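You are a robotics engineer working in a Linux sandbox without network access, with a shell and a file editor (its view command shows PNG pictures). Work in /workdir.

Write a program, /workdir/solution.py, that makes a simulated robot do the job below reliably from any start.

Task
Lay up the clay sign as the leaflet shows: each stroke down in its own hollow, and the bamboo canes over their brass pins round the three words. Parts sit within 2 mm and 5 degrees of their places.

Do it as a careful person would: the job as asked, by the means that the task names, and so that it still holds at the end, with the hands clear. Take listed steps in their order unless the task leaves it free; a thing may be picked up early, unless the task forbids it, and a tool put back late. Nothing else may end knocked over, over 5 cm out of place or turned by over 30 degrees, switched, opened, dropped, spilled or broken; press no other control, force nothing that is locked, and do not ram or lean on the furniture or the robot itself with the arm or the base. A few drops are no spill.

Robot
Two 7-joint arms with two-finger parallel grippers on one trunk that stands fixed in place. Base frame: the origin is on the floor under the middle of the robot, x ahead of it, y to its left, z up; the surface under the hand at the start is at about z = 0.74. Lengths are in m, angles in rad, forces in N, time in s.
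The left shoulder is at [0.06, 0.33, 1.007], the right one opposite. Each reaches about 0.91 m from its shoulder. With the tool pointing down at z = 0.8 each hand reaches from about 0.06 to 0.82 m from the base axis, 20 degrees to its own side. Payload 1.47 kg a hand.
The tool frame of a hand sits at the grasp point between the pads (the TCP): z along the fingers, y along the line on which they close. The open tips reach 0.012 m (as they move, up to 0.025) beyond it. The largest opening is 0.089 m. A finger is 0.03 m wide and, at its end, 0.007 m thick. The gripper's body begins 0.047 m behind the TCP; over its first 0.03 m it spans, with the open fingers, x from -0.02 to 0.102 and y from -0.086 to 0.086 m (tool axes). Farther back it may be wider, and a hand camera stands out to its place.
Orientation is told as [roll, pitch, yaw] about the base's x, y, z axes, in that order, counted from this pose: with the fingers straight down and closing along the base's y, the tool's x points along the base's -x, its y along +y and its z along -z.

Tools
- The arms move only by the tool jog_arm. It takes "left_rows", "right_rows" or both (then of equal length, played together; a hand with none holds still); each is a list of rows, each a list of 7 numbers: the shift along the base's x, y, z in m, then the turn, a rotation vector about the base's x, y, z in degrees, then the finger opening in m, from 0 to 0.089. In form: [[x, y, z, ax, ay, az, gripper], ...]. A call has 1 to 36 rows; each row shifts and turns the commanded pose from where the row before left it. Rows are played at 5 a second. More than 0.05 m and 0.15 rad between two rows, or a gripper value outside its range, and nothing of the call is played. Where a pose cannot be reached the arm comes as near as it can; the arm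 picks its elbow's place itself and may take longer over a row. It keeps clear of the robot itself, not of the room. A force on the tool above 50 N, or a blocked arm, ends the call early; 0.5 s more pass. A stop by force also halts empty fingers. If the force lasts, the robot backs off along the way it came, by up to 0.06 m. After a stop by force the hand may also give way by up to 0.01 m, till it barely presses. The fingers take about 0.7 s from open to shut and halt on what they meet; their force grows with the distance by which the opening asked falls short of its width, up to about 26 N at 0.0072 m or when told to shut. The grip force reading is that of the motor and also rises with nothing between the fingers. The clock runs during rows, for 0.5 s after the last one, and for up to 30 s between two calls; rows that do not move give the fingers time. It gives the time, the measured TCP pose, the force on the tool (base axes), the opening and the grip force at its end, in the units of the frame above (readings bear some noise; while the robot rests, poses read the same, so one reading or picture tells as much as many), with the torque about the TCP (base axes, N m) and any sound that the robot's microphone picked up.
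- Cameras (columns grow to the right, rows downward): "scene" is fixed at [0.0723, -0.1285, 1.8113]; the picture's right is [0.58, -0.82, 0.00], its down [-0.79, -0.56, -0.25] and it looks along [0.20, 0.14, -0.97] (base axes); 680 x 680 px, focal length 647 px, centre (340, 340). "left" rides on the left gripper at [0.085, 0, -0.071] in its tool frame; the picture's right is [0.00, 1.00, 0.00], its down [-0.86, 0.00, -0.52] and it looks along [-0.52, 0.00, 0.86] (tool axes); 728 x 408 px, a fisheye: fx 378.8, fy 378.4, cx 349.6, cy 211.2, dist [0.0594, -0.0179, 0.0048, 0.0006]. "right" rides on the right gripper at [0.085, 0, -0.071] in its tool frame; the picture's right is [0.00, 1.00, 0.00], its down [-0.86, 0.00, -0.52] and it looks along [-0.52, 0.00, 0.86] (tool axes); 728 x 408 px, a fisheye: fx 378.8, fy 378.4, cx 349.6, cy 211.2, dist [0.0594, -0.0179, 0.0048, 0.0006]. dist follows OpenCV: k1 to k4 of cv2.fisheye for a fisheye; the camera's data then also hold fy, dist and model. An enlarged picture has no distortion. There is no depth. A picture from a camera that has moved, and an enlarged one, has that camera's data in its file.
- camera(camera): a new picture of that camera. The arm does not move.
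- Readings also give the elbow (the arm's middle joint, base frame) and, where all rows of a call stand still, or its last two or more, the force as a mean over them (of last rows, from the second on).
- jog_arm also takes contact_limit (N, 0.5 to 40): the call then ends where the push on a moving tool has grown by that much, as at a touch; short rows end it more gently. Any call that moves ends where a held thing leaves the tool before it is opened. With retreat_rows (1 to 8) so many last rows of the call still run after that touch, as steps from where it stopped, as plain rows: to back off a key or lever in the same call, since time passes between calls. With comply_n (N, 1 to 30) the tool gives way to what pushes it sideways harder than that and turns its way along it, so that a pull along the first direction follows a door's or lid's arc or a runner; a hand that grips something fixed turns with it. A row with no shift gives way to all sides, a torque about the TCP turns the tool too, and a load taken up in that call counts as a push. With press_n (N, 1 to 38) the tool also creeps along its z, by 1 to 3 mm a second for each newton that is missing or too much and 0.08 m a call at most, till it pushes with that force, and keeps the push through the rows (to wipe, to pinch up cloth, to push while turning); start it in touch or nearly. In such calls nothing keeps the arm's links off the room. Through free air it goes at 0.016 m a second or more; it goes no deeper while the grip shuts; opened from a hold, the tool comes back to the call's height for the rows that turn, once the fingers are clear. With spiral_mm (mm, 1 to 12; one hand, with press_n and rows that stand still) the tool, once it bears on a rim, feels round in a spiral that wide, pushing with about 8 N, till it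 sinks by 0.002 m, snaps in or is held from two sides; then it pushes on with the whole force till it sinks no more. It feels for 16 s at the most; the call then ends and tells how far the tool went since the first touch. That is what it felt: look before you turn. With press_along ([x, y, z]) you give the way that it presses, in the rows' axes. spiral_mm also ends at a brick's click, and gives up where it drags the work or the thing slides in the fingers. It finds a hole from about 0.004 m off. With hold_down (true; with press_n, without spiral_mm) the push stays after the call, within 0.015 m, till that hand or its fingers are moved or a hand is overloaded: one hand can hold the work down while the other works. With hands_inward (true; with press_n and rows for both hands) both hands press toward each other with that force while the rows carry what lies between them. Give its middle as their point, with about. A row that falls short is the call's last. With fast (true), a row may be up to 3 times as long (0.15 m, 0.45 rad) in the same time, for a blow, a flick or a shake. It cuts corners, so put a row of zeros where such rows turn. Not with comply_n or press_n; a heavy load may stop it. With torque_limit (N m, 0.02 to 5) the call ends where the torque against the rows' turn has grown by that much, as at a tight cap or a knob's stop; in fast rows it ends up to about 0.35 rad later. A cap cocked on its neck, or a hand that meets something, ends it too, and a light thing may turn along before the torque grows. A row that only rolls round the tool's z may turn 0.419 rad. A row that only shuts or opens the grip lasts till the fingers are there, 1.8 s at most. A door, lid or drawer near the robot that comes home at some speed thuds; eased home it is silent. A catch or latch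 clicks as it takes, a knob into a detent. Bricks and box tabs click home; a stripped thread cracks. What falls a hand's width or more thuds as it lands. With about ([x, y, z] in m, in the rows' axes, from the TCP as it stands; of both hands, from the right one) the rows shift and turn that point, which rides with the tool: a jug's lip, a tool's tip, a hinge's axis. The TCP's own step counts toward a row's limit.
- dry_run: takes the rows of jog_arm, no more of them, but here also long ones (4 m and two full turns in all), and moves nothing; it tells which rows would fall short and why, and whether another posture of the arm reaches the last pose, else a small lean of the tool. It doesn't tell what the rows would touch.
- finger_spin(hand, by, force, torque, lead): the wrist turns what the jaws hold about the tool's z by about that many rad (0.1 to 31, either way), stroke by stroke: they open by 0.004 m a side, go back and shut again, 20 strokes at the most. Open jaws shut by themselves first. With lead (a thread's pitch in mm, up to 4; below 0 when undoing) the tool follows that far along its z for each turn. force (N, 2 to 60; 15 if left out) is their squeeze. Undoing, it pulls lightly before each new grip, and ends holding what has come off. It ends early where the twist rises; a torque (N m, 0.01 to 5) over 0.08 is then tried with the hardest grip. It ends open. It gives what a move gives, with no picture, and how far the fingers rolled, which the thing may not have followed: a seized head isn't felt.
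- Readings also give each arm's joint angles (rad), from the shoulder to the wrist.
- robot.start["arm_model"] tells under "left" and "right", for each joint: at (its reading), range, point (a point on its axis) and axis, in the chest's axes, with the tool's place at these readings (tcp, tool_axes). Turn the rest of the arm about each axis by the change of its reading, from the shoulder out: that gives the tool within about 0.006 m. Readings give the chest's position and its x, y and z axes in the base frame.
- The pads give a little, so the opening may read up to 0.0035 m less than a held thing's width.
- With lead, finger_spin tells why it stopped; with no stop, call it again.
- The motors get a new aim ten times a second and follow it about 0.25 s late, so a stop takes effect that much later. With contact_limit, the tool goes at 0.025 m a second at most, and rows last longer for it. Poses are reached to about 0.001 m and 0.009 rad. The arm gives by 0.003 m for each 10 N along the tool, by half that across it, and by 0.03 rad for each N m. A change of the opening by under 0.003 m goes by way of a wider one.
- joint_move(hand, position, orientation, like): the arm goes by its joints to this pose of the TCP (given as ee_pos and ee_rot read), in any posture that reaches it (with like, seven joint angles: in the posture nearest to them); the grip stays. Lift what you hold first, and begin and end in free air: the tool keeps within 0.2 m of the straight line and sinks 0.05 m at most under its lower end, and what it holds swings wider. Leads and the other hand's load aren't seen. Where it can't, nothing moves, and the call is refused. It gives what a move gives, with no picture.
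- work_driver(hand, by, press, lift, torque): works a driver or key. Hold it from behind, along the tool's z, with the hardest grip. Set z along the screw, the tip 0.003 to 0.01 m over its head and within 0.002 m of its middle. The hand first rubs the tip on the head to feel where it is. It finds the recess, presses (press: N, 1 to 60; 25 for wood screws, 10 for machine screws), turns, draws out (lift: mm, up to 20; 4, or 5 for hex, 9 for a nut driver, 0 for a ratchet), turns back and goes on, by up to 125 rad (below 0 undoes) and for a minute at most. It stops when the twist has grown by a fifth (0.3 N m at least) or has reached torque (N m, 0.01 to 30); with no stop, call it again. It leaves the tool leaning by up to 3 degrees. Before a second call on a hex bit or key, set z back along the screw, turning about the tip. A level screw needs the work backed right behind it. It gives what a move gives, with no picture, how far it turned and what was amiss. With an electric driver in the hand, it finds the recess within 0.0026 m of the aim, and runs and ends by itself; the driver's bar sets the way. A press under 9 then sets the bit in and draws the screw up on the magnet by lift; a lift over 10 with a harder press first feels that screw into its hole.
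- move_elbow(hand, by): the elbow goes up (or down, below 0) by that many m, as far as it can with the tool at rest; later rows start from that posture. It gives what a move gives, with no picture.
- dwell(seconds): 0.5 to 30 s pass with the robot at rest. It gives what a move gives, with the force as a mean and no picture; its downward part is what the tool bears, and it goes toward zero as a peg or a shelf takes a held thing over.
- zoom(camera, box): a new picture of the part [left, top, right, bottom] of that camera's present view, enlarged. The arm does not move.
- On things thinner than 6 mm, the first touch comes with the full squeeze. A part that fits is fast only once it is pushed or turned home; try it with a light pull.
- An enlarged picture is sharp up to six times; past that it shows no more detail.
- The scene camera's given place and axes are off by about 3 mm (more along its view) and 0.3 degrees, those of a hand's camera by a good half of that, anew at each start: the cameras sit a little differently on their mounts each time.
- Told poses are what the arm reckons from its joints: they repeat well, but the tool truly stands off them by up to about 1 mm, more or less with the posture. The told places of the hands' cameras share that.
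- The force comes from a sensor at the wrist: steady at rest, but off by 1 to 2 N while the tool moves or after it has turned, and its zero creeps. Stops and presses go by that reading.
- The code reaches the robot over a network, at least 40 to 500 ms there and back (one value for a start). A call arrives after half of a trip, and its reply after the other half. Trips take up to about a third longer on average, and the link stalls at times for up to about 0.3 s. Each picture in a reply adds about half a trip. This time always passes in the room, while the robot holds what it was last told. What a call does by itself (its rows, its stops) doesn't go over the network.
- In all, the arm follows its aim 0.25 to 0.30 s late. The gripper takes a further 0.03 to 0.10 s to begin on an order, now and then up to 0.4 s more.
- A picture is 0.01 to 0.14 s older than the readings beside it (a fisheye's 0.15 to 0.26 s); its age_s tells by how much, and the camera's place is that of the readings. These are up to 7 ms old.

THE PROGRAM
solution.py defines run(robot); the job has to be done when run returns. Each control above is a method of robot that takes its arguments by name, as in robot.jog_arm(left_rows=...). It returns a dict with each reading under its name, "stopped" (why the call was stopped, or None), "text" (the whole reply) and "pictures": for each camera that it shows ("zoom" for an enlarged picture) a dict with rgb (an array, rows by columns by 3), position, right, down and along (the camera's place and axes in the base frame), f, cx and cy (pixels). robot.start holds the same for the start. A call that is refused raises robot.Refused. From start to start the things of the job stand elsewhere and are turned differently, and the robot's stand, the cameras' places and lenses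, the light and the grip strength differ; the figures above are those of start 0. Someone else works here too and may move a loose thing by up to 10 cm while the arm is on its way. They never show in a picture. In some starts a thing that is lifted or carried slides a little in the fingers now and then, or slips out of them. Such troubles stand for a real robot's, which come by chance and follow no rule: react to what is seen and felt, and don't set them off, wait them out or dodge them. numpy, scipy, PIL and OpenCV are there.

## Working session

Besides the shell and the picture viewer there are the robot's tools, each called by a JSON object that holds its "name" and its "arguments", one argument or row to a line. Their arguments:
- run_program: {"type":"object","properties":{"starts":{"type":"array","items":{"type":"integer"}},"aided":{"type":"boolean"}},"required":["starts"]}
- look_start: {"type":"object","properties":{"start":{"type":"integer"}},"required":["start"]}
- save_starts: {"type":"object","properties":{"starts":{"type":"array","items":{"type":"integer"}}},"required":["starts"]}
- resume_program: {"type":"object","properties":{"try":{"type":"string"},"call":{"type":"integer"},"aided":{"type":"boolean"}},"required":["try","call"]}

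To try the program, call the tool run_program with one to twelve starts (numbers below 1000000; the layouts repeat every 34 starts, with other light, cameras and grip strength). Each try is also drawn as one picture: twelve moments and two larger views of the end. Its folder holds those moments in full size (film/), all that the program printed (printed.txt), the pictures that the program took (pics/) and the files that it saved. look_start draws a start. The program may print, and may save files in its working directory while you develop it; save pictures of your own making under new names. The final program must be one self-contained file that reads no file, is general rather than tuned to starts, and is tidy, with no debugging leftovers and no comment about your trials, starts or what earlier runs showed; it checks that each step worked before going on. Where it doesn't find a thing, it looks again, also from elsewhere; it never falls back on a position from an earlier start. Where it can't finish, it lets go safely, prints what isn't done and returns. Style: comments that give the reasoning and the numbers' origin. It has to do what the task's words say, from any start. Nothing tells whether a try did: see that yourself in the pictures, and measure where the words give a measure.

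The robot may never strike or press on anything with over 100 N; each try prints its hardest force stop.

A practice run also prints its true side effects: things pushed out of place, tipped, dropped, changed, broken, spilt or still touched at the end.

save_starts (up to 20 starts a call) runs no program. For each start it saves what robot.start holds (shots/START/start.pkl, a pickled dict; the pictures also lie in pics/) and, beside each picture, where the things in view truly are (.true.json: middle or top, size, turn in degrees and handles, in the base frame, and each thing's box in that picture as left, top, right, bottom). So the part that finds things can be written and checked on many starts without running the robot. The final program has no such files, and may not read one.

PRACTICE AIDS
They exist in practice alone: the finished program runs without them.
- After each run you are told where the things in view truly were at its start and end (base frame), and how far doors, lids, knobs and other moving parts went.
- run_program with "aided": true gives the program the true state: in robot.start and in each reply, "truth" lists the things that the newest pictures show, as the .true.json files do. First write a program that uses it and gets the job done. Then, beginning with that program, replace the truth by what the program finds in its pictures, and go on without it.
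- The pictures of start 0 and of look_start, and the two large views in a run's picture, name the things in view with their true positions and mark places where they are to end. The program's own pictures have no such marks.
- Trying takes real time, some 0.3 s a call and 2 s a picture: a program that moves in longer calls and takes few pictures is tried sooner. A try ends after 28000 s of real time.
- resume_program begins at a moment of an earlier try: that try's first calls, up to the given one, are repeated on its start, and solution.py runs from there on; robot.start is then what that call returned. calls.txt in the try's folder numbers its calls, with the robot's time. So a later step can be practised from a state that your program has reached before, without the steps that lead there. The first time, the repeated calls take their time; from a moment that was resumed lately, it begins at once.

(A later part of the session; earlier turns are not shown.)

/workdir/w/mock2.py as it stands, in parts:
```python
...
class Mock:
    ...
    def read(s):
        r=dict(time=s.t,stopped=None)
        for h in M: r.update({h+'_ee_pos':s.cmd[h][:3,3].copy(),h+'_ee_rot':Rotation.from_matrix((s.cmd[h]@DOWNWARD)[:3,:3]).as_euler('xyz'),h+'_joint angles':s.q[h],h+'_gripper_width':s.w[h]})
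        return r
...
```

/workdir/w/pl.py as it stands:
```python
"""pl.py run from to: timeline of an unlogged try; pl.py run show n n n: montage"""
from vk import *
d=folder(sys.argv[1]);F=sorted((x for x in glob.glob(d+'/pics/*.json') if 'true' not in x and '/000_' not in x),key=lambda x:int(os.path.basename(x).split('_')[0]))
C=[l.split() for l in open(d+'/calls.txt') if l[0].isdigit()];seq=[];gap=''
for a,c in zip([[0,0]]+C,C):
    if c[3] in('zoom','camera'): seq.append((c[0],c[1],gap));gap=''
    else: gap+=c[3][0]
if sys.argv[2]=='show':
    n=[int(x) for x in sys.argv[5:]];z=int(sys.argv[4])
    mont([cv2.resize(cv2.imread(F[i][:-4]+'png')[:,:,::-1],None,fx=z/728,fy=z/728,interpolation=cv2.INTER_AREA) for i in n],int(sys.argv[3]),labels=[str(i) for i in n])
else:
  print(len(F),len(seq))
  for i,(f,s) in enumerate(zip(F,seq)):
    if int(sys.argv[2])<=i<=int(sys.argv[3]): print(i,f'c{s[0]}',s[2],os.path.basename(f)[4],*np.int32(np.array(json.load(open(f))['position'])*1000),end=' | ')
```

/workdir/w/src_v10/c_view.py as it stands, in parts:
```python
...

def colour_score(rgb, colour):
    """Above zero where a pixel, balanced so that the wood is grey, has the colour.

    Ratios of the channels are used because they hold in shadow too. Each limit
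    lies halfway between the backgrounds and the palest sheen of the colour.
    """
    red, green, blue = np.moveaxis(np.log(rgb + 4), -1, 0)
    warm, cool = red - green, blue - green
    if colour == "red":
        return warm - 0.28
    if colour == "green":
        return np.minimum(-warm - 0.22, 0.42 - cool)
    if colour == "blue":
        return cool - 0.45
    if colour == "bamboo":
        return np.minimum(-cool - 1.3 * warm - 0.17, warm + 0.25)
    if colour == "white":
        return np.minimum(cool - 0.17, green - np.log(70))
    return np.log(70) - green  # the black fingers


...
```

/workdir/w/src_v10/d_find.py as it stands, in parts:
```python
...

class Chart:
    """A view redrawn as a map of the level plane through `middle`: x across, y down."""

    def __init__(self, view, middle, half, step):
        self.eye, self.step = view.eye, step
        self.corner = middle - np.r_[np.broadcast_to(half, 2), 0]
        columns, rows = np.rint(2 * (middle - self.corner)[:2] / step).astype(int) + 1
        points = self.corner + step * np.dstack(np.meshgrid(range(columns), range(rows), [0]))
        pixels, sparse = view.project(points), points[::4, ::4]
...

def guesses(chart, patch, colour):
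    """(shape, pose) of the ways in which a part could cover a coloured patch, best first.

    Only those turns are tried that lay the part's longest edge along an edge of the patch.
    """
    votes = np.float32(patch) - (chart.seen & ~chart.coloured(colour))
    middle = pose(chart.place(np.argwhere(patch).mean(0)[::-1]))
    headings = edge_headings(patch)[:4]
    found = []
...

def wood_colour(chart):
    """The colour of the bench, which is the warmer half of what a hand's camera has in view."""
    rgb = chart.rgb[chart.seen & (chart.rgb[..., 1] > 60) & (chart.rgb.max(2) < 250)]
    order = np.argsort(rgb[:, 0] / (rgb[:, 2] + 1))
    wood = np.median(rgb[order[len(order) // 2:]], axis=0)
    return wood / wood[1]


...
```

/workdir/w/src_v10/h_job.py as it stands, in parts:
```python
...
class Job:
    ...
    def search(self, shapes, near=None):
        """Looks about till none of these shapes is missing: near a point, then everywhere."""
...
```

{"name": "run_program", "arguments": {
  "starts": [231981,764588,499983,55669,281391,185096,177083,564919,464269,406286,303726,703034]
}}

```text
start 231981: the program ran to its end; ended at 756 s after 432 calls; force stops 0; side effects: none; picture: runs/045_start231981/film.png
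truly, at the start (base frame, m): three-square sign middle [0.475, 0.11, 0.756], turned -90.0 degrees; long straight green stroke middle [0.482, 0.361, 0.753], turned -95.0 degrees; angled green stroke middle [0.359, 0.372, 0.753], turned -82.0 degrees; short straight green stroke middle [0.704, 0.458, 0.747], turned -21.0 degrees; hooked blue stroke middle [0.361, -0.213, 0.753], turned -69.0 degrees; angled blue stroke middle [0.49, 0.445, 0.753], turned 25.0 degrees; short blue stroke middle [0.351, -0.132, 0.753], turned 140.0 degrees; curved blue stroke middle [0.587, 0.382, 0.751], turned 84.0 degrees; drop red stroke middle [0.356, -0.268, 0.753], turned -18.0 degrees; short red stroke middle [0.236, 0.315, 0.753], turned -131.0 degrees; long curved red stroke middle [0.468, -0.288, 0.753], turned 112.0 degrees; curved red stroke middle [0.237, -0.216, 0.753], turned 36.0 degrees; short bamboo cane middle [0.36, 0.255, 0.753], turned -90.0 degrees; short bamboo cane middle [0.36, 0.11, 0.753], turned -90.0 degrees; short bamboo cane middle [0.36, -0.035, 0.753], turned -90.0 degrees; short bamboo cane middle [0.263, -0.304, 0.751], turned -33.0 degrees
truly, at the end (base frame, m): three-square sign middle [0.476, 0.11, 0.756], turned -90.0 degrees; long straight green stroke middle [0.486, 0.236, 0.76], turned -90.0 degrees; angled green stroke middle [0.464, 0.244, 0.76], turned -90.0 degrees; short straight green stroke middle [0.464, 0.201, 0.76], turned -90.0 degrees; hooked blue stroke middle [0.475, 0.115, 0.76], turned -89.0 degrees; angled blue stroke middle [0.474, 0.135, 0.76], turned -90.0 degrees; short blue stroke middle [0.499, 0.083, 0.76], turned -89.0 degrees; curved blue stroke middle [0.462, 0.081, 0.76], turned -89.0 degrees; drop red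 stroke middle [0.487, 0.013, 0.76], turned -90.0 degrees; short red stroke middle [0.496, -0.047, 0.761], turned -89.0 degrees; long curved red stroke middle [0.479, 0.001, 0.761], turned -89.0 degrees; curved red stroke middle [0.454, -0.042, 0.761], turned -90.0 degrees; short bamboo cane middle [0.476, 0.299, 0.76], turned -180.0 degrees; short bamboo cane middle [0.477, 0.173, 0.76], turned 0.0 degrees; short bamboo cane middle [0.476, 0.047, 0.76], turned 0.0 degrees; short bamboo cane middle [0.477, -0.079, 0.761], turned -180.0 degrees
short cane: it isn't where it was; looking again
The sign is laid up.

start 764588: the program ran to its end; ended at 766 s after 479 calls; force stops 0; side effects: none; picture: runs/045_start764588/film.png
truly, at the start (base frame, m): three-square sign middle [0.575, 0.11, 0.756], turned -90.0 degrees; long straight green stroke middle [0.575, 0.45, 0.753], turned -164.0 degrees; angled green stroke middle [0.55, 0.357, 0.753], turned -171.0 degrees; short straight green stroke middle [0.658, 0.382, 0.753], turned 26.0 degrees; hooked blue stroke middle [0.47, -0.218, 0.754], turned -116.0 degrees; angled blue stroke middle [0.463, 0.455, 0.753], turned -33.0 degrees; short blue stroke middle [0.412, -0.113, 0.754], turned -83.0 degrees; curved blue stroke middle [0.761, 0.466, 0.747], turned 165.0 degrees; drop red stroke middle [0.321, -0.037, 0.747], turned -107.0 degrees; short red stroke middle [0.366, 0.387, 0.753], turned 106.0 degrees; long curved red stroke middle [0.63, -0.169, 0.754], turned -125.0 degrees; curved red stroke middle [0.537, -0.132, 0.754], turned -171.0 degrees; short bamboo cane middle [0.46, 0.255, 0.753], turned -90.0 degrees; short bamboo cane middle [0.46, 0.11, 0.754], turned -90.0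 degrees; short bamboo cane middle [0.46, -0.035, 0.754], turned -90.0 degrees; short bamboo cane middle [0.357, -0.205, 0.754], turned -90.0 degrees
truly, at the end (base frame, m): three-square sign middle [0.575, 0.109, 0.756], turned -90.0 degrees; long straight green stroke middle [0.585, 0.235, 0.76], turned 90.0 degrees; angled green stroke middle [0.564, 0.241, 0.76], turned -90.0 degrees; short straight green stroke middle [0.563, 0.199, 0.76], turned 90.0 degrees; hooked blue stroke middle [0.574, 0.113, 0.76], turned -90.0 degrees; angled blue stroke middle [0.573, 0.134, 0.76], turned -90.0 degrees; short blue stroke middle [0.597, 0.083, 0.76], turned -90.0 degrees; curved blue stroke middle [0.561, 0.08, 0.76], turned -90.0 degrees; drop red stroke middle [0.585, 0.012, 0.76], turned -91.0 degrees; short red stroke middle [0.595, -0.048, 0.761], turned -90.0 degrees; long curved red stroke middle [0.577, 0.001, 0.76], turned -90.0 degrees; curved red stroke middle [0.552, -0.042, 0.761], turned -90.0 degrees; short bamboo cane middle [0.576, 0.298, 0.76], turned 180.0 degrees; short bamboo cane middle [0.576, 0.171, 0.76], turned -1.0 degrees; short bamboo cane middle [0.575, 0.046, 0.76], turned 0.0 degrees; short bamboo cane middle [0.575, -0.08, 0.761], turned 0.0 degrees
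short green stroke: the fingers missed it; looking again
drop red stroke: it doesn't go in; looking again
The sign is laid up.

start 499983: the program ran to its end; ended at 1240 s after 673 calls; force stops 0; side effects: none; picture: runs/045_start499983/film.png
truly, at the start (base frame, m): three-square sign middle [0.475, 0.16, 0.756], turned -90.0 degrees; long straight green stroke middle [0.38, 0.508, 0.753], turned 138.0 degrees; angled green stroke middle [0.487, 0.561, 0.751], turned -25.0 degrees; short straight green stroke middle [0.358, 0.338, 0.753], turned 62.0 degrees; hooked blue stroke middle [0.339, -0.24, 0.753], turned 150.0 degrees; angled blue stroke middle [0.463, 0.448, 0.753], turned 170.0 degrees; short blue stroke middle [0.491, -0.144, 0.753], turned -154.0 degrees; curved blue stroke middle [0.565, 0.501, 0.753], turned 136.0 degrees; drop red stroke middle [0.284, 0.082, 0.753], turned -173.0 degrees; short red stroke middle [0.253, 0.436, 0.753], turned -61.0 degrees; long curved red stroke middle [0.431, -0.229, 0.753], turned -103.0 degrees; curved red stroke middle [0.308, -0.073, 0.753], turned 27.0 degrees; short bamboo cane middle [0.357, 0.42, 0.753], turned -159.0 degrees; short bamboo cane middle [0.36, 0.16, 0.753], turned -90.0 degrees; short bamboo cane middle [0.36, 0.015, 0.753], turned -90.0 degrees; short bamboo cane middle [0.215, -0.158, 0.746], turned 89.0 degrees
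truly, at the end (base frame, m): three-square sign middle [0.477, 0.16, 0.756], turned -90.0 degrees; long straight green stroke middle [0.487, 0.286, 0.76], turned 90.0 degrees; angled green stroke middle [0.464, 0.293, 0.76], turned -90.0 degrees; short straight green stroke middle [0.464, 0.25, 0.76], turned 90.0 degrees; hooked blue stroke middle [0.476, 0.164, 0.76], turned -90.0 degrees; angled blue stroke middle [0.475, 0.185, 0.76], turned -90.0 degrees; short blue stroke middle [0.499, 0.133, 0.76], turned -90.0 degrees; curved blue stroke middle [0.462, 0.131, 0.76], turned -90.0 degrees; drop red stroke middle [0.487, 0.063, 0.76], turned -91.0 degrees; short red stroke middle [0.497, 0.003, 0.76], turned -90.0 degrees; long curved red stroke middle [0.479, 0.051, 0.76], turned -90.0 degrees; curved red stroke middle [0.454, 0.008, 0.76], turned -90.0 degrees; short bamboo cane middle [0.476, 0.349, 0.76], turned -180.0 degrees; short bamboo cane middle [0.476, 0.222, 0.76], turned 1.0 degrees; short bamboo cane middle [0.477, 0.096, 0.76], turned 1.0 degrees; short bamboo cane middle [0.477, -0.029, 0.76], turned 180.0 degrees
long cane: it slipped out of the fingers; looking again
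long cane: neither hand can reach it; looking again
Not in place: long cane

start 55669: the program ran to its end; ended at 710 s after 404 calls; force stops 0; side effects: none; picture: runs/045_start55669/film.png
truly, at the start (base frame, m): three-square sign middle [0.525, 0.11, 0.756], turned -90.0 degrees; long straight green stroke middle [0.293, 0.388, 0.753], turned -175.0 degrees; angled green stroke middle [0.489, 0.379, 0.753], turned -55.0 degrees; short straight green stroke middle [0.409, 0.473, 0.753], turned 112.0 degrees; hooked blue stroke middle [0.434, -0.149, 0.754], turned -61.0 degrees; angled blue stroke middle [0.366, 0.404, 0.753], turned 1.0 degrees; short blue stroke middle [0.53, -0.247, 0.754], turned -65.0 degrees; curved blue stroke middle [0.636, 0.424, 0.751], turned 61.0 degrees; drop red stroke middle [0.27, -0.091, 0.747], turned -121.0 degrees; short red stroke middle [0.555, 0.497, 0.753], turned 76.0 degrees; long curved red stroke middle [0.58, -0.17, 0.754], turned -125.0 degrees; curved red stroke middle [0.448, -0.246, 0.754], turned -74.0 degrees; short bamboo cane middle [0.41, 0.255, 0.753], turned -90.0 degrees; short bamboo cane middle [0.41, 0.11, 0.753], turned -90.0 degrees; short bamboo cane middle [0.401, -0.282, 0.754], turned 87.0 degrees; short bamboo cane middle [0.33, -0.196, 0.754], turned 114.0 degrees
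truly, at the end (base frame, m): three-square sign middle [0.527, 0.109, 0.756], turned -90.0 degrees; long straight green stroke middle [0.537, 0.235, 0.76], turned 90.0 degrees; angled green stroke middle [0.515, 0.243, 0.76], turned -90.0 degrees; short straight green stroke middle [0.514, 0.2, 0.76], turned 89.0 degrees; hooked blue stroke middle [0.526, 0.114, 0.76], turned -90.0 degrees; angled blue stroke middle [0.525, 0.135, 0.76], turned -90.0 degrees; short blue stroke middle [0.549, 0.083, 0.76], turned -89.0 degrees; curved blue stroke middle [0.513, 0.081, 0.76], turned -90.0 degrees; drop red stroke middle [0.537, 0.013, 0.76], turned -89.0 degrees; short red stroke middle [0.546, -0.047, 0.761], turned -90.0 degrees; long curved red stroke middle [0.528, 0.001, 0.76], turned -90.0 degrees; curved red stroke middle [0.504, -0.042, 0.761], turned -90.0 degrees; short bamboo cane middle [0.527, 0.299, 0.76], turned 0.0 degrees; short bamboo cane middle [0.527, 0.172, 0.76], turned 0.0 degrees; short bamboo cane middle [0.526, -0.08, 0.761], turned 179.0 degrees; short bamboo cane middle [0.527, 0.046, 0.76], turned 180.0 degrees
The sign is laid up.

start 281391: the program ran to its end; ended at 622 s after 374 calls; force stops 0; side effects: none; picture: runs/045_start281391/film.png
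truly, at the start (base frame, m): three-square sign middle [0.475, 0.11, 0.756], turned -90.0 degrees; long straight green stroke middle [0.463, 0.464, 0.753], turned 92.0 degrees; angled green stroke middle [0.395, 0.374, 0.753], turned -104.0 degrees; short straight green stroke middle [0.531, 0.363, 0.753], turned -114.0 degrees; hooked blue stroke middle [0.438, -0.306, 0.75], turned 81.0 degrees; angled blue stroke middle [0.559, 0.474, 0.753], turned 86.0 degrees; short blue stroke middle [0.476, -0.24, 0.754], turned 82.0 degrees; curved blue stroke middle [0.267, 0.452, 0.753], turned 103.0 degrees; drop red stroke middle [0.365, -0.067, 0.754], turned -84.0 degrees; short red stroke middle [0.463, 0.415, 0.753], turned 167.0 degrees; long curved red stroke middle [0.53, -0.169, 0.754], turned -125.0 degrees; curved red stroke middle [0.353, -0.319, 0.747], turned -144.0 degrees; short bamboo cane middle [0.36, 0.255, 0.753], turned -90.0 degrees; short bamboo cane middle [0.36, 0.11, 0.753], turned -90.0 degrees; short bamboo cane middle [0.349, -0.131, 0.754], turned -15.0 degrees; short bamboo cane middle [0.272, -0.247, 0.754], turned 49.0 degrees
truly, at the end (base frame, m): three-square sign middle [0.477, 0.109, 0.756], turned -90.0 degrees; long straight green stroke middle [0.486, 0.236, 0.76], turned 90.0 degrees; angled green stroke middle [0.464, 0.242, 0.76], turned -90.0 degrees; short straight green stroke middle [0.464, 0.2, 0.76], turned 90.0 degrees; hooked blue stroke middle [0.476, 0.114, 0.76], turned -90.0 degrees; angled blue stroke middle [0.475, 0.135, 0.76], turned -89.0 degrees; short blue stroke middle [0.499, 0.084, 0.761], turned -90.0 degrees; curved blue stroke middle [0.463, 0.081, 0.761], turned -90.0 degrees; drop red stroke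 middle [0.487, 0.013, 0.761], turned -90.0 degrees; short red stroke middle [0.497, -0.047, 0.761], turned -90.0 degrees; long curved red stroke middle [0.479, 0.002, 0.761], turned -90.0 degrees; curved red stroke middle [0.455, -0.042, 0.761], turned -89.0 degrees; short bamboo cane middle [0.476, 0.298, 0.76], turned -180.0 degrees; short bamboo cane middle [0.476, 0.172, 0.76], turned 0.0 degrees; short bamboo cane middle [0.477, 0.046, 0.761], turned 0.0 degrees; short bamboo cane middle [0.477, -0.08, 0.761], turned 0.0 degrees
The sign is laid up.

start 185096: the program ran to its end; ended at 714 s after 376 calls; force stops 0; side effects: none; picture: runs/045_start185096/film.png
truly, at the start (base frame, m): three-square sign middle [0.475, 0.11, 0.756], turned -90.0 degrees; long straight green stroke middle [0.321, 0.448, 0.753], turned -16.0 degrees; angled green stroke middle [0.594, 0.472, 0.75], turned -37.0 degrees; short straight green stroke middle [0.639, 0.384, 0.747], turned 139.0 degrees; hooked blue stroke middle [0.36, -0.166, 0.754], turned -94.0 degrees; angled blue stroke middle [0.426, 0.37, 0.753], turned 22.0 degrees; short blue stroke middle [0.468, -0.27, 0.754], turned 13.0 degrees; curved blue stroke middle [0.515, 0.42, 0.753], turned 108.0 degrees; drop red stroke middle [0.265, -0.252, 0.754], turned 124.0 degrees; short red stroke middle [0.395, 0.478, 0.753], turned 106.0 degrees; long curved red stroke middle [0.388, -0.241, 0.754], turned 41.0 degrees; curved red stroke middle [0.282, -0.309, 0.747], turned -112.0 degrees; short bamboo cane middle [0.36, 0.255, 0.753], turned -90.0 degrees; short bamboo cane middle [0.36, 0.11, 0.753], turned -90.0 degrees; short bamboo cane middle [0.36, -0.035, 0.754], turned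 -90.0 degrees; short bamboo cane middle [0.262, -0.166, 0.754], turned 130.0 degrees
truly, at the end (base frame, m): three-square sign middle [0.474, 0.109, 0.756], turned -90.0 degrees; long straight green stroke middle [0.484, 0.236, 0.76], turned -90.0 degrees; angled green stroke middle [0.463, 0.243, 0.76], turned -91.0 degrees; short straight green stroke middle [0.462, 0.2, 0.76], turned 90.0 degrees; hooked blue stroke middle [0.473, 0.114, 0.76], turned -90.0 degrees; angled blue stroke middle [0.472, 0.135, 0.76], turned -91.0 degrees; short blue stroke middle [0.496, 0.083, 0.76], turned -92.0 degrees; curved blue stroke middle [0.46, 0.08, 0.76], turned -90.0 degrees; drop red stroke middle [0.484, 0.012, 0.76], turned -90.0 degrees; short red stroke middle [0.493, -0.047, 0.761], turned -91.0 degrees; long curved red stroke middle [0.476, 0.001, 0.76], turned -90.0 degrees; curved red stroke middle [0.45, -0.042, 0.761], turned -90.0 degrees; short bamboo cane middle [0.474, 0.299, 0.76], turned 180.0 degrees; short bamboo cane middle [0.474, 0.172, 0.76], turned 0.0 degrees; short bamboo cane middle [0.473, 0.047, 0.76], turned 0.0 degrees; short bamboo cane middle [0.473, -0.08, 0.761], turned 180.0 degrees
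The sign is laid up.

start 177083: the program ran to its end; ended at 1818 s after 1145 calls; force stops 0; side effects: none; picture: runs/045_start177083/film.png
truly, at the start (base frame, m): three-square sign middle [0.525, 0.11, 0.756], turned -90.0 degrees; long straight green stroke middle [0.293, 0.388, 0.753], turned -175.0 degrees; angled green stroke middle [0.489, 0.379, 0.753], turned -55.0 degrees; short straight green stroke middle [0.409, 0.473, 0.753], turned 112.0 degrees; hooked blue stroke middle [0.434, -0.149, 0.754], turned -61.0 degrees; angled blue stroke middle [0.366, 0.404, 0.753], turned 1.0 degrees; short blue stroke middle [0.53, -0.247, 0.754], turned -65.0 degrees; curved blue stroke middle [0.636, 0.424, 0.751], turned 61.0 degrees; drop red stroke middle [0.27, -0.091, 0.747], turned -121.0 degrees; short red stroke middle [0.555, 0.497, 0.753], turned 76.0 degrees; long curved red stroke middle [0.58, -0.17, 0.754], turned -125.0 degrees; curved red stroke middle [0.448, -0.246, 0.754], turned -74.0 degrees; short bamboo cane middle [0.41, 0.255, 0.753], turned -90.0 degrees; short bamboo cane middle [0.41, 0.11, 0.753], turned -90.0 degrees; short bamboo cane middle [0.401, -0.282, 0.754], turned 87.0 degrees; short bamboo cane middle [0.33, -0.196, 0.754], turned 114.0 degrees
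truly, at the end (base frame, m): three-square sign middle [0.527, 0.109, 0.756], turned -90.0 degrees; long straight green stroke middle [0.536, 0.236, 0.76], turned 90.0 degrees; angled green stroke middle [0.514, 0.242, 0.76], turned -90.0 degrees; short straight green stroke middle [0.515, 0.2, 0.76], turned 90.0 degrees; hooked blue stroke middle [0.526, 0.114, 0.76], turned -90.0 degrees; angled blue stroke middle [0.524, 0.135, 0.76], turned -90.0 degrees; short blue stroke middle [0.549, 0.083, 0.76], turned -89.0 degrees; curved blue stroke middle [0.512, 0.081, 0.76], turned -91.0 degrees; drop red stroke middle [0.537, 0.012, 0.761], turned -90.0 degrees; short red stroke middle [0.546, -0.047, 0.761], turned -90.0 degrees; long curved red stroke middle [0.528, 0.001, 0.761], turned -90.0 degrees; curved red stroke middle [0.504, -0.043, 0.761], turned -90.0 degrees; short bamboo cane middle [0.527, 0.298, 0.76], turned 0.0 degrees; short bamboo cane middle [0.527, 0.172, 0.76], turned 0.0 degrees; short bamboo cane middle [0.527, -0.08, 0.761], turned 0.0 degrees; short bamboo cane middle [0.527, 0.047, 0.761], turned -180.0 degrees
Not in place: long cane

start 564919: the program ran to its end; ended at 933 s after 479 calls; force stops 0; side effects: none; picture: runs/045_start564919/film.png
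truly, at the start (base frame, m): three-square sign middle [0.675, 0.11, 0.756], turned -90.0 degrees; long straight green stroke middle [0.657, 0.401, 0.753], turned 28.0 degrees; angled green stroke middle [0.562, 0.38, 0.753], turned 151.0 degrees; short straight green stroke middle [0.752, 0.407, 0.753], turned 2.0 degrees; hooked blue stroke middle [0.571, -0.125, 0.754], turned -84.0 degrees; angled blue stroke middle [0.459, 0.423, 0.753], turned -152.0 degrees; short blue stroke middle [0.606, -0.328, 0.747], turned 136.0 degrees; curved blue stroke middle [0.736, 0.522, 0.748], turned -164.0 degrees; drop red stroke middle [0.535, -0.261, 0.754], turned 177.0 degrees; short red stroke middle [0.456, 0.351, 0.753], turned -35.0 degrees; long curved red stroke middle [0.73, -0.169, 0.754], turned -125.0 degrees; curved red stroke middle [0.605, -0.226, 0.754], turned 18.0 degrees; short bamboo cane middle [0.56, 0.255, 0.753], turned -90.0 degrees; short bamboo cane middle [0.56, 0.11, 0.753], turned -90.0 degrees; short bamboo cane middle [0.413, -0.155, 0.746], turned -82.0 degrees; short bamboo cane middle [0.459, -0.288, 0.754], turned -64.0 degrees
truly, at the end (base frame, m): three-square sign middle [0.676, 0.11, 0.756], turned -90.0 degrees; long straight green stroke middle [0.686, 0.237, 0.76], turned -90.0 degrees; angled green stroke middle [0.664, 0.244, 0.76], turned -90.0 degrees; short straight green stroke middle [0.664, 0.201, 0.76], turned -90.0 degrees; hooked blue stroke middle [0.675, 0.116, 0.76], turned -90.0 degrees; angled blue stroke middle [0.674, 0.136, 0.76], turned -91.0 degrees; short blue stroke middle [0.698, 0.085, 0.76], turned -90.0 degrees; curved blue stroke middle [0.662, 0.082, 0.76], turned -90.0 degrees; drop red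 stroke middle [0.687, 0.013, 0.76], turned -89.0 degrees; short red stroke middle [0.696, -0.046, 0.76], turned -89.0 degrees; long curved red stroke middle [0.678, 0.003, 0.76], turned -90.0 degrees; curved red stroke middle [0.653, -0.041, 0.76], turned -90.0 degrees; short bamboo cane middle [0.676, 0.3, 0.76], turned -180.0 degrees; short bamboo cane middle [0.676, 0.173, 0.76], turned 1.0 degrees; short bamboo cane middle [0.677, 0.048, 0.76], turned 0.0 degrees; short bamboo cane middle [0.676, -0.078, 0.76], turned 0.0 degrees
angled blue stroke: it isn't where it was; looking again
The sign is laid up.

start 464269: the program ran to its end; ended at 848 s after 475 calls; force stops 0; side effects: none; picture: runs/045_start464269/film.png
truly, at the start (base frame, m): three-square sign middle [0.475, 0.11, 0.756], turned -90.0 degrees; long straight green stroke middle [0.482, 0.361, 0.753], turned -95.0 degrees; angled green stroke middle [0.359, 0.372, 0.753], turned -83.0 degrees; short straight green stroke middle [0.704, 0.458, 0.747], turned -21.0 degrees; hooked blue stroke middle [0.361, -0.213, 0.753], turned -69.0 degrees; angled blue stroke middle [0.49, 0.445, 0.753], turned 25.0 degrees; short blue stroke middle [0.351, -0.132, 0.753], turned 140.0 degrees; curved blue stroke middle [0.586, 0.382, 0.751], turned 84.0 degrees; drop red stroke middle [0.356, -0.268, 0.753], turned -18.0 degrees; short red stroke middle [0.236, 0.315, 0.753], turned -131.0 degrees; long curved red stroke middle [0.468, -0.288, 0.753], turned 112.0 degrees; curved red stroke middle [0.237, -0.216, 0.753], turned 36.0 degrees; short bamboo cane middle [0.36, 0.255, 0.753], turned -90.0 degrees; short bamboo cane middle [0.36, 0.11, 0.753], turned -90.0 degrees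; short bamboo cane middle [0.36, -0.035, 0.753], turned -90.0 degrees; short bamboo cane middle [0.264, -0.303, 0.752], turned -35.0 degrees
truly, at the end (base frame, m): three-square sign middle [0.475, 0.109, 0.756], turned -90.0 degrees; long straight green stroke middle [0.486, 0.235, 0.76], turned -90.0 degrees; angled green stroke middle [0.464, 0.242, 0.76], turned -90.0 degrees; short straight green stroke middle [0.463, 0.2, 0.76], turned -90.0 degrees; hooked blue stroke middle [0.475, 0.114, 0.76], turned -90.0 degrees; angled blue stroke middle [0.473, 0.135, 0.76], turned -91.0 degrees; short blue stroke middle [0.497, 0.083, 0.76], turned -90.0 degrees; curved blue stroke middle [0.461, 0.08, 0.76], turned -89.0 degrees; drop red stroke middle [0.485, 0.012, 0.76], turned -90.0 degrees; short red stroke middle [0.494, -0.047, 0.761], turned -90.0 degrees; long curved red stroke middle [0.477, 0.001, 0.76], turned -90.0 degrees; curved red stroke middle [0.452, -0.042, 0.761], turned -90.0 degrees; short bamboo cane middle [0.475, 0.298, 0.76], turned 179.0 degrees; short bamboo cane middle [0.475, 0.172, 0.76], turned 0.0 degrees; short bamboo cane middle [0.475, 0.046, 0.76], turned 0.0 degrees; short bamboo cane middle [0.474, -0.08, 0.761], turned 180.0 degrees
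short cane: it isn't where it was; looking again
The sign is laid up.

start 406286: the program ran to its end; ended at 687 s after 378 calls; force stops 0; side effects: none; picture: runs/045_start406286/film.png
truly, at the start (base frame, m): three-square sign middle [0.475, 0.16, 0.756], turned -90.0 degrees; long straight green stroke middle [0.585, 0.485, 0.751], turned 156.0 degrees; angled green stroke middle [0.248, 0.56, 0.753], turned 78.0 degrees; short straight green stroke middle [0.539, 0.453, 0.753], turned 174.0 degrees; hooked blue stroke middle [0.372, -0.095, 0.754], turned -72.0 degrees; angled blue stroke middle [0.479, 0.561, 0.753], turned -23.0 degrees; short blue stroke middle [0.477, -0.211, 0.755], turned 99.0 degrees; curved blue stroke middle [0.561, 0.558, 0.753], turned 121.0 degrees; drop red stroke middle [0.433, -0.253, 0.747], turned 111.0 degrees; short red stroke middle [0.422, 0.484, 0.753], turned -34.0 degrees; long curved red stroke middle [0.53, -0.119, 0.754], turned -125.0 degrees; curved red stroke middle [0.408, -0.199, 0.754], turned 21.0 degrees; short bamboo cane middle [0.278, 0.443, 0.753], turned -151.0 degrees; short bamboo cane middle [0.423, 0.418, 0.753], turned -163.0 degrees; short bamboo cane middle [0.357, 0.049, 0.754], turned -71.0 degrees; short bamboo cane middle [0.27, -0.23, 0.754], turned 37.0 degrees
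truly, at the end (base frame, m): three-square sign middle [0.476, 0.159, 0.756], turned -90.0 degrees; long straight green stroke middle [0.485, 0.286, 0.76], turned -90.0 degrees; angled green stroke middle [0.464, 0.292, 0.76], turned -90.0 degrees; short straight green stroke middle [0.464, 0.251, 0.76], turned 90.0 degrees; hooked blue stroke middle [0.476, 0.164, 0.76], turned -90.0 degrees; angled blue stroke middle [0.473, 0.185, 0.76], turned -91.0 degrees; short blue stroke middle [0.498, 0.133, 0.76], turned -90.0 degrees; curved blue stroke middle [0.462, 0.13, 0.76], turned -90.0 degrees; drop red stroke middle [0.486, 0.062, 0.761], turned -90.0 degrees; short red stroke middle [0.495, 0.003, 0.761], turned -90.0 degrees; long curved red stroke middle [0.478, 0.051, 0.761], turned -90.0 degrees; curved red stroke middle [0.452, 0.008, 0.761], turned -90.0 degrees; short bamboo cane middle [0.476, -0.029, 0.761], turned -180.0 degrees; short bamboo cane middle [0.476, 0.348, 0.76], turned -180.0 degrees; short bamboo cane middle [0.476, 0.223, 0.76], turned 0.0 degrees; short bamboo cane middle [0.476, 0.096, 0.761], turned 0.0 degrees
The sign is laid up.

start 303726: the program ran to its end; ended at 832 s after 429 calls; force stops 0; side effects: none; picture: runs/045_start303726/film.png
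truly, at the start (base frame, m): three-square sign middle [0.575, 0.11, 0.756], turned -90.0 degrees; long straight green stroke middle [0.379, 0.437, 0.753], turned 82.0 degrees; angled green stroke middle [0.481, 0.368, 0.753], turned 162.0 degrees; short straight green stroke middle [0.457, 0.259, 0.753], turned 153.0 degrees; hooked blue stroke middle [0.516, -0.215, 0.754], turned 170.0 degrees; angled blue stroke middle [0.383, 0.506, 0.753], turned 162.0 degrees; short blue stroke middle [0.582, -0.26, 0.754], turned -162.0 degrees; curved blue stroke middle [0.638, 0.424, 0.753], turned 131.0 degrees; drop red stroke middle [0.376, -0.258, 0.754], turned -56.0 degrees; short red stroke middle [0.49, 0.498, 0.753], turned -79.0 degrees; long curved red stroke middle [0.63, -0.169, 0.754], turned -125.0 degrees; curved red stroke middle [0.49, -0.323, 0.747], turned 83.0 degrees; short bamboo cane middle [0.316, 0.146, 0.746], turned -91.0 degrees; short bamboo cane middle [0.46, 0.11, 0.753], turned -90.0 degrees; short bamboo cane middle [0.317, -0.021, 0.746], turned -92.0 degrees; short bamboo cane middle [0.343, -0.156, 0.754], turned -113.0 degrees
truly, at the end (base frame, m): three-square sign middle [0.573, 0.109, 0.756], turned -90.0 degrees; long straight green stroke middle [0.583, 0.235, 0.76], turned 90.0 degrees; angled green stroke middle [0.561, 0.242, 0.76], turned -90.0 degrees; short straight green stroke middle [0.561, 0.2, 0.76], turned 90.0 degrees; hooked blue stroke middle [0.572, 0.114, 0.76], turned -89.0 degrees; angled blue stroke middle [0.572, 0.134, 0.76], turned -90.0 degrees; short blue stroke middle [0.596, 0.082, 0.76], turned -88.0 degrees; curved blue stroke middle [0.559, 0.08, 0.76], turned -91.0 degrees; drop red stroke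 middle [0.584, 0.011, 0.76], turned -90.0 degrees; short red stroke middle [0.594, -0.048, 0.761], turned -90.0 degrees; long curved red stroke middle [0.576, 0.001, 0.76], turned -90.0 degrees; curved red stroke middle [0.551, -0.043, 0.761], turned -90.0 degrees; short bamboo cane middle [0.574, 0.171, 0.76], turned -180.0 degrees; short bamboo cane middle [0.573, 0.298, 0.76], turned 0.0 degrees; short bamboo cane middle [0.574, 0.046, 0.76], turned 0.0 degrees; short bamboo cane middle [0.574, -0.08, 0.761], turned 180.0 degrees
curved blue stroke: it slipped out of the fingers; looking again
long cane: stopped in row 5 (left hand): the held thing left the tool; the commanded pose is now the measured one; looking again
The sign is laid up.

start 703034: the program ran to its end; ended at 864 s after 518 calls; force stops 0; side effects: none; picture: runs/045_start703034/film.png
truly, at the start (base frame, m): three-square sign middle [0.525, 0.21, 0.756], turned -90.0 degrees; long straight green stroke middle [0.466, 0.542, 0.753], turned -107.0 degrees; angled green stroke middle [0.419, 0.476, 0.753], turned 41.0 degrees; short straight green stroke middle [0.278, 0.356, 0.751], turned 156.0 degrees; hooked blue stroke middle [0.315, -0.092, 0.753], turned -143.0 degrees; angled blue stroke middle [0.278, 0.467, 0.751], turned 4.0 degrees; short blue stroke middle [0.485, -0.169, 0.753], turned 144.0 degrees; curved blue stroke middle [0.614, 0.548, 0.753], turned 170.0 degrees; drop red stroke middle [0.46, -0.084, 0.753], turned -10.0 degrees; short red stroke middle [0.527, 0.54, 0.753], turned 93.0 degrees; long curved red stroke middle [0.58, -0.069, 0.753], turned -125.0 degrees; curved red stroke middle [0.49, -0.242, 0.747], turned -149.0 degrees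; short bamboo cane middle [0.41, 0.355, 0.753], turned -90.0 degrees; short bamboo cane middle [0.29, 0.176, 0.753], turned -88.0 degrees; short bamboo cane middle [0.41, 0.065, 0.753], turned -90.0 degrees; short bamboo cane middle [0.338, -0.2, 0.752], turned 56.0 degrees
truly, at the end (base frame, m): three-square sign middle [0.543, 0.213, 0.756], turned -87.0 degrees; long straight green stroke middle [0.545, 0.339, 0.76], turned -87.0 degrees; angled green stroke middle [0.523, 0.345, 0.76], turned -87.0 degrees; short straight green stroke middle [0.525, 0.303, 0.76], turned -86.0 degrees; hooked blue stroke middle [0.541, 0.218, 0.76], turned -87.0 degrees; angled blue stroke middle [0.539, 0.238, 0.76], turned -87.0 degrees; short blue stroke middle [0.566, 0.188, 0.76], turned -86.0 degrees; curved blue stroke middle [0.53, 0.183, 0.76], turned -88.0 degrees; drop red stroke middle [0.558, 0.117, 0.76], turned -87.0 degrees; short red stroke middle [0.571, 0.058, 0.761], turned -87.0 degrees; long curved red stroke middle [0.551, 0.105, 0.761], turned -87.0 degrees; curved red stroke middle [0.528, 0.06, 0.761], turned -86.0 degrees; short bamboo cane middle [0.532, 0.402, 0.76], turned -177.0 degrees; short bamboo cane middle [0.546, 0.149, 0.76], turned -177.0 degrees; short bamboo cane middle [0.54, 0.275, 0.76], turned -177.0 degrees; short bamboo cane middle [0.553, 0.024, 0.761], turned 3.0 degrees
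hooked blue stroke: it slipped out of the fingers; looking again
short cane: it isn't where it was; looking again
long cane: it slipped out of the fingers; looking again
The sign is laid up.
```

```bash
cd /workdir/w; ls ../runs/045_start177083/film; python - <<'E'
import cv2,glob,numpy as np
ims=[]
for s in (499983,177083):
    f=sorted(glob.glob(f'../runs/045_start{s}/film/*.png'))
    ims.append(cv2.resize(cv2.imread(f[-1]),(680,680)))
cv2.imwrite('m.png',np.hstack(ims))
E
```

```text
00_0s.png
01_52s.png
02_101s.png
03_163s.png
04_254s.png
05_392s.png
06_641s.png
07_791s.png
08_976s.png
09_1202s.png
10_1480s.png
11_1818s.png
```

View /workdir/w/m.png

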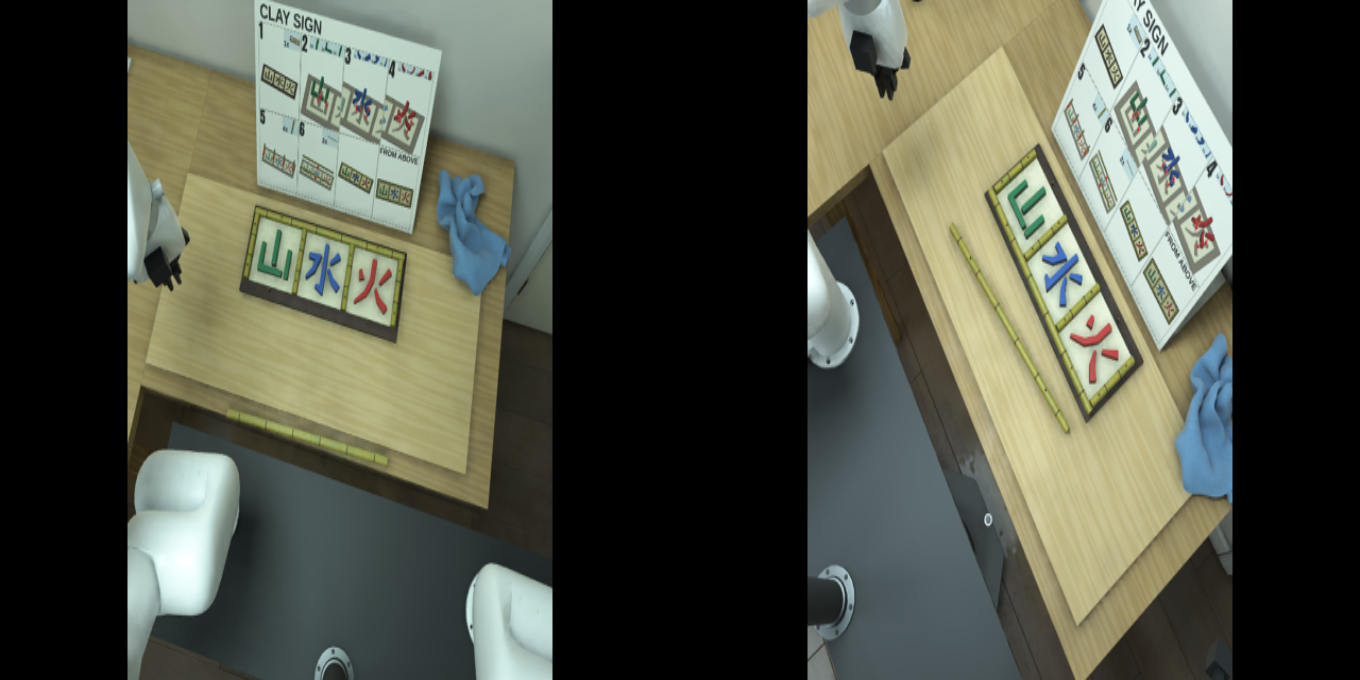

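```bash
cd /workdir/w; export OMP_NUM_THREADS=1 OPENBLAS_NUM_THREADS=1; python pl.py 045.177083 0 34; echo; python pl.py 045.177083 98 125; cat vk.py | head -40 | cut -c1-220
```

```text
242 242
0 c1  l 335 193 1108 | 1 c4 jj z 343 156 1108 | 2 c6 j z 365 127 1108 | 3 c8 j r 297 -84 1135 | 4 c11 jj z 305 -49 1135 | 5 c13 j z 326 -19 1135 | 6 c17 jjj l 394 100 1190 | 7 c19 j l 418 107 1191 | 8 c21 j l 499 107 1191 | 9 c22  z 499 107 1191 | 10 c23  z 499 107 1191 | 11 c24  z 499 107 1191 | 12 c25  z 499 107 1191 | 13 c26  z 499 107 1191 | 14 c27  z 499 107 1191 | 15 c28  z 499 107 1191 | 16 c29  z 499 107 1191 | 17 c30  z 499 107 1191 | 18 c31  z 499 107 1191 | 19 c32  z 499 107 1191 | 20 c33  z 499 107 1191 | 21 c34  z 499 107 1191 | 22 c36 j l 523 604 1190 | 23 c37  z 523 604 1190 | 24 c38  z 523 604 1190 | 25 c41 jj r 524 -386 1191 | 26 c42  z 524 -386 1191 | 27 c43  z 524 -386 1191 | 28 c46 jj z 505 458 889 | 29 c48 j z 423 438 889 | 30 c54 jjjjj z 488 329 887 | 31 c61 jjjjjj z 413 297 901 | 32 c63 j z 371 451 887 | 33 c65 j z 288 473 888 | 34 c71 jjjjj z 620 234 886 | 
242 242
98 c347 jjjjj z 610 -80 888 | 99 c354 jjjjjj z 579 -160 900 | 100 c358 jmj z 285 169 890 | 101 c360 j z 365 199 889 | 102 c373 jjjjjjjjjjmj z 329 166 891 | 103 c375 j z 408 197 891 | 104 c379 jmj z 327 149 892 | 105 c381 j z 408 180 891 | 106 c385 jmj z 327 166 892 | 107 c387 j z 408 198 891 | 108 c400 jjjjjjjjjjmj z 328 167 892 | 109 c402 j z 406 199 891 | 110 c415 jjjjjjjjjjmj z 328 167 891 | 111 c417 j z 407 198 891 | 112 c421 jmj z 328 183 892 | 113 c423 j z 407 214 891 | 114 c427 jmj z 327 165 891 | 115 c429 j z 407 197 891 | 116 c442 jjjjjjjjjjmj z 329 118 891 | 117 c444 j z 407 150 891 | 118 c448 jmj z 328 135 892 | 119 c450 j z 406 166 891 | 120 c454 jmj z 328 117 892 | 121 c456 j z 406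 149 891 | 122 c470 jjjjjjjjjjjmj z 316 166 891 | 123 c472 j z 395 197 892 | 124 c485 jjjjjjjjjjmj z 317 167 891 | 125 c487 j z 397 198 891 | from core import *
import sys,pickle,json,os
def named(n): return n and [s for s in SHAPES if s.name==n][0]
def folder(run):
    r,s=str(run).split('.');return f'/workdir/runs/{int(r):03d}_start{s}'
def kept(run):
    d=folder(run)
    K=pickle.load(open(d+'/kept.pkl','rb'))
    J={}
    for f in glob.glob(d+'/pics/*.json'):
        if 'true' in f: continue
        j=json.load(open(f));J[(tuple(np.round(j['position'],4)),j['cx'],j['cy'],j.get('age_s'))]=f[:-4]+'png'
    def view(m):
        (pic,mount,wood,tool,width,n),screens=m
        f=J[(tuple(np.round(pic['position'],4)),pic['cx'],pic['cy'],pic['age_s'])]
        v=View(dict(pic,rgb=cv2.imread(f)[:,:,::-1]),mount if np.ndim(mount)==2 else told_pose(pic)@pose(mount),wood);v.screens=[Screen(p,Convex(P),d) for p,P,d in screens];v.tool=tool;v.n=n;v.width=width;v.file=f
        return v
    for k in K:
        k['shape']=named(k['shape']);k['n']=k['views'][-1][0][5];k['get']=lambda k=k:[view(m) for m in k['views']]
    return K
if __name__=='__main__':
    # vk.py ncols size  run:n|tag,... [full]
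    ims=[];lab=[];size=int(sys.argv[2])
    for a in sys.argv[3:]:
      if ':' not in a: continue
      run,sel=a.split(':');sel=sel.split(',')
      for k in kept(run):
        if str(k['n']) in sel or k['tag'] in sel:
            for v in k['get']():
                if k['shape']: ims.append(draw(v,k['shape'],k['prior' if 'prior' in sys.argv else 'pose'],size=size,crop='full' not in sys.argv))
                else: ims.append(cv2.resize(np.clip(v.rgb,0,255).astype(np.uint8),None,fx=size/728,fy=size/728,interpolation=cv2.INTER_AREA))
                lab.append(f"{run}:{v.n} {k['tag']}")
    mont(ims,int(sys.argv[1]),labels=lab)
```

```bash
cd /workdir/w; grep -n "^def \|^class " src/c_view.py src/d_find.py; python - <<'E'
import re
s=open('src/c_view.py').read()+open('src/d_find.py').read()
for n in ('def colour_score','def wood_colour','class Chart','def guesses'):
    i=s.index(n);j=re.search(r'\n\n\n',s[i:]);print(s[i:i+j.start()] if j else s[i:]);print()
E
```

```text
src/c_view.py:6:def colour_score(rgb, colour):
src/c_view.py:37:def told_pose(picture):
src/c_view.py:42:class View:
src/c_view.py:104:def peak_offset(offsets, values, near, span):
src/c_view.py:114:def falling(values):
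src/c_view.py:118:def colour_gaps(view, points, normals, colour, reach):
src/c_view.py:130:def dark_gaps(view, points, normals, reach):
src/c_view.py:145:def outline_gaps(shape, frame, view, reach):
src/c_view.py:165:def ring_gaps(shape, frame, view, reach):
src/c_view.py:183:def sighted(edges, frame, view):
src/c_view.py:192:def hole_gaps(shape, frame, view, reach):
src/c_view.py:199:def part_gaps(shape, frame, view, reach):
src/c_view.py:205:def edge_gaps(edges, colour, play, frame, view, reach):
src/c_view.py:211:def rim_gaps(rims, frame, view, reach):
src/c_view.py:220:class Fit:
src/c_view.py:276:def fit_part(shape, frame, views, reach, blur=SHARP, **options):
src/c_view.py:280:def fit_sign(frame, laid, view, reach, **options):
src/d_find.py:6:class Chart:
src/d_find.py:41:def fill(polygons, size, corner=0):
src/d_find.py:48:def stencil(polygons):
src/d_find.py:55:def edge_headings(mask):
src/d_find.py:67:def guesses(chart, patch, colour):
src/d_find.py:99:def wood_colour(chart):
src/d_find.py:107:def search_sign(view, middle, laid):
def colour_score(rgb, colour):
    """Above zero where a pixel, balanced so that the wood is grey, has the colour.

    Ratios of the channels are used because they hold in shadow too. Each limit
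    lies halfway between the backgrounds and the palest sheen of the colour.
    """
    red, green, blue = np.moveaxis(np.log(rgb + 4), -1, 0)
    warm, cool = red - green, blue - green
    if colour == "red":
        return warm - 0.28
    if colour == "green":
        return np.minimum(-warm - 0.22, 0.42 - cool)
    if colour == "blue":
        return cool - 0.45
    if colour == "bamboo":
        return np.minimum(-cool - 1.3 * warm - 0.17, warm + 0.25)
    if colour == "white":
        return np.minimum(cool - 0.17, green - np.log(70))
    return np.log(70) - green  # the black fingers

def wood_colour(chart):
    """The colour of the bench, which is the warmer half of what a hand's camera has in view."""
    rgb = chart.rgb[chart.seen & (chart.rgb[..., 1] > 60) & (chart.rgb.max(2) < 250)]
    order = np.argsort(rgb[:, 0] / (rgb[:, 2] + 1))
    wood = np.median(rgb[order[len(order) // 2:]], axis=0)
    return wood / wood[1]

class Chart:
    """A view redrawn as a map of the level plane through `middle`: x across, y down."""

    def __init__(self, view, middle, half, step):
        self.eye, self.step = view.eye, step
        self.corner = middle - np.r_[np.broadcast_to(half, 2), 0]
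        columns, rows = np.rint(2 * (middle - self.corner)[:2] / step).astype(int) + 1
        points = self.corner + step * np.dstack(np.meshgrid(range(columns), range(rows), [0]))
        pixels, sparse = view.project(points), points[::4, ::4]
        self.rgb = view.sample(pixels)
        seen = np.float32(view.shows(sparse.reshape(-1, 3)).reshape(sparse.shape[:2]))
        self.seen = view.holds(pixels) & (cv2.resize(seen, (columns, rows)) > 0.99)

    def place(self, cell):
        return self.corner + self.step * np.r_[cell, 0]

    def shadow(self, shape, frame):
        """The convex polygons, in cells, that a shape covers as seen from the eye."""
        polygons = []
        for piece in shape.pieces:
            sight = carry(frame, piece.points) - self.eye
            hits = self.eye + sight * (self.corner[2] - self.eye[2]) / sight[:, 2:]
            polygons.append(cv2.convexHull(np.float32((hits - self.corner)[:, :2] / self.step)))
        return polygons

    def coloured(self, colour):
        """Where the colour is; gaps as narrow as a cane's rings and holes are closed."""
        mask = np.uint8(colour_score(cv2.GaussianBlur(self.rgb, (3, 3), 0), colour) > 0)
        return self.seen & (cv2.morphologyEx(mask, cv2.MORPH_CLOSE, self.disc(2.5 * MM)) > 0)

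    def disc(self, radius):
        width = 2 * round(radius / self.step) + 1
        return cv2.getStructuringElement(cv2.MORPH_ELLIPSE, (width, width))

def guesses(chart, patch, colour):
    """(shape, pose) of the ways in which a part could cover a coloured patch, best first.

    Only those turns are tried that lay the part's longest edge along an edge of the patch.
    """
    votes = np.float32(patch) - (chart.seen & ~chart.coloured(colour))
    middle = pose(chart.place(np.argwhere(patch).mean(0)[::-1]))
    headings = edge_headings(patch)[:4]
    found = []
    for shape in (shape for shape in SHAPES if shape.colour == colour):
        for rest in (turn(aligning(rest, -Z)) for rest in shape.rests):
            plan = [cv2.convexHull(np.float32(carry(rest, piece.points)[:, :2] / (0.5 * MM)))
                    for piece in shape.pieces]
            yaws = np.array(headings) - edge_headings(stencil(plan)[0])[0]
            for yaw in np.r_[yaws, yaws + np.pi]:
                frame = middle @ turn(yaw * Z) @ rest
                mask, corner = stencil(chart.shadow(shape, frame))
                if np.less(mask.shape, votes.shape).all():
                    scores = cv2.matchTemplate(votes, np.float32(mask), cv2.TM_CCORR)
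                    _, score, _, cell = cv2.minMaxLoc(scores)
                    shift = chart.place(cell) - chart.place(corner)
                    found.append((score, shape, pose(shift) @ frame))
    found.sort(key=lambda guess: -guess[0])
    distinct = []
    for score, shape, frame in found:
        if score > 0.75 * found[0][0] and not any(
                shape is other and shape.apart(frame, place)[1] < 12 * DEG
                for other, place in distinct):
            distinct.append((shape, frame))
    return distinct
```

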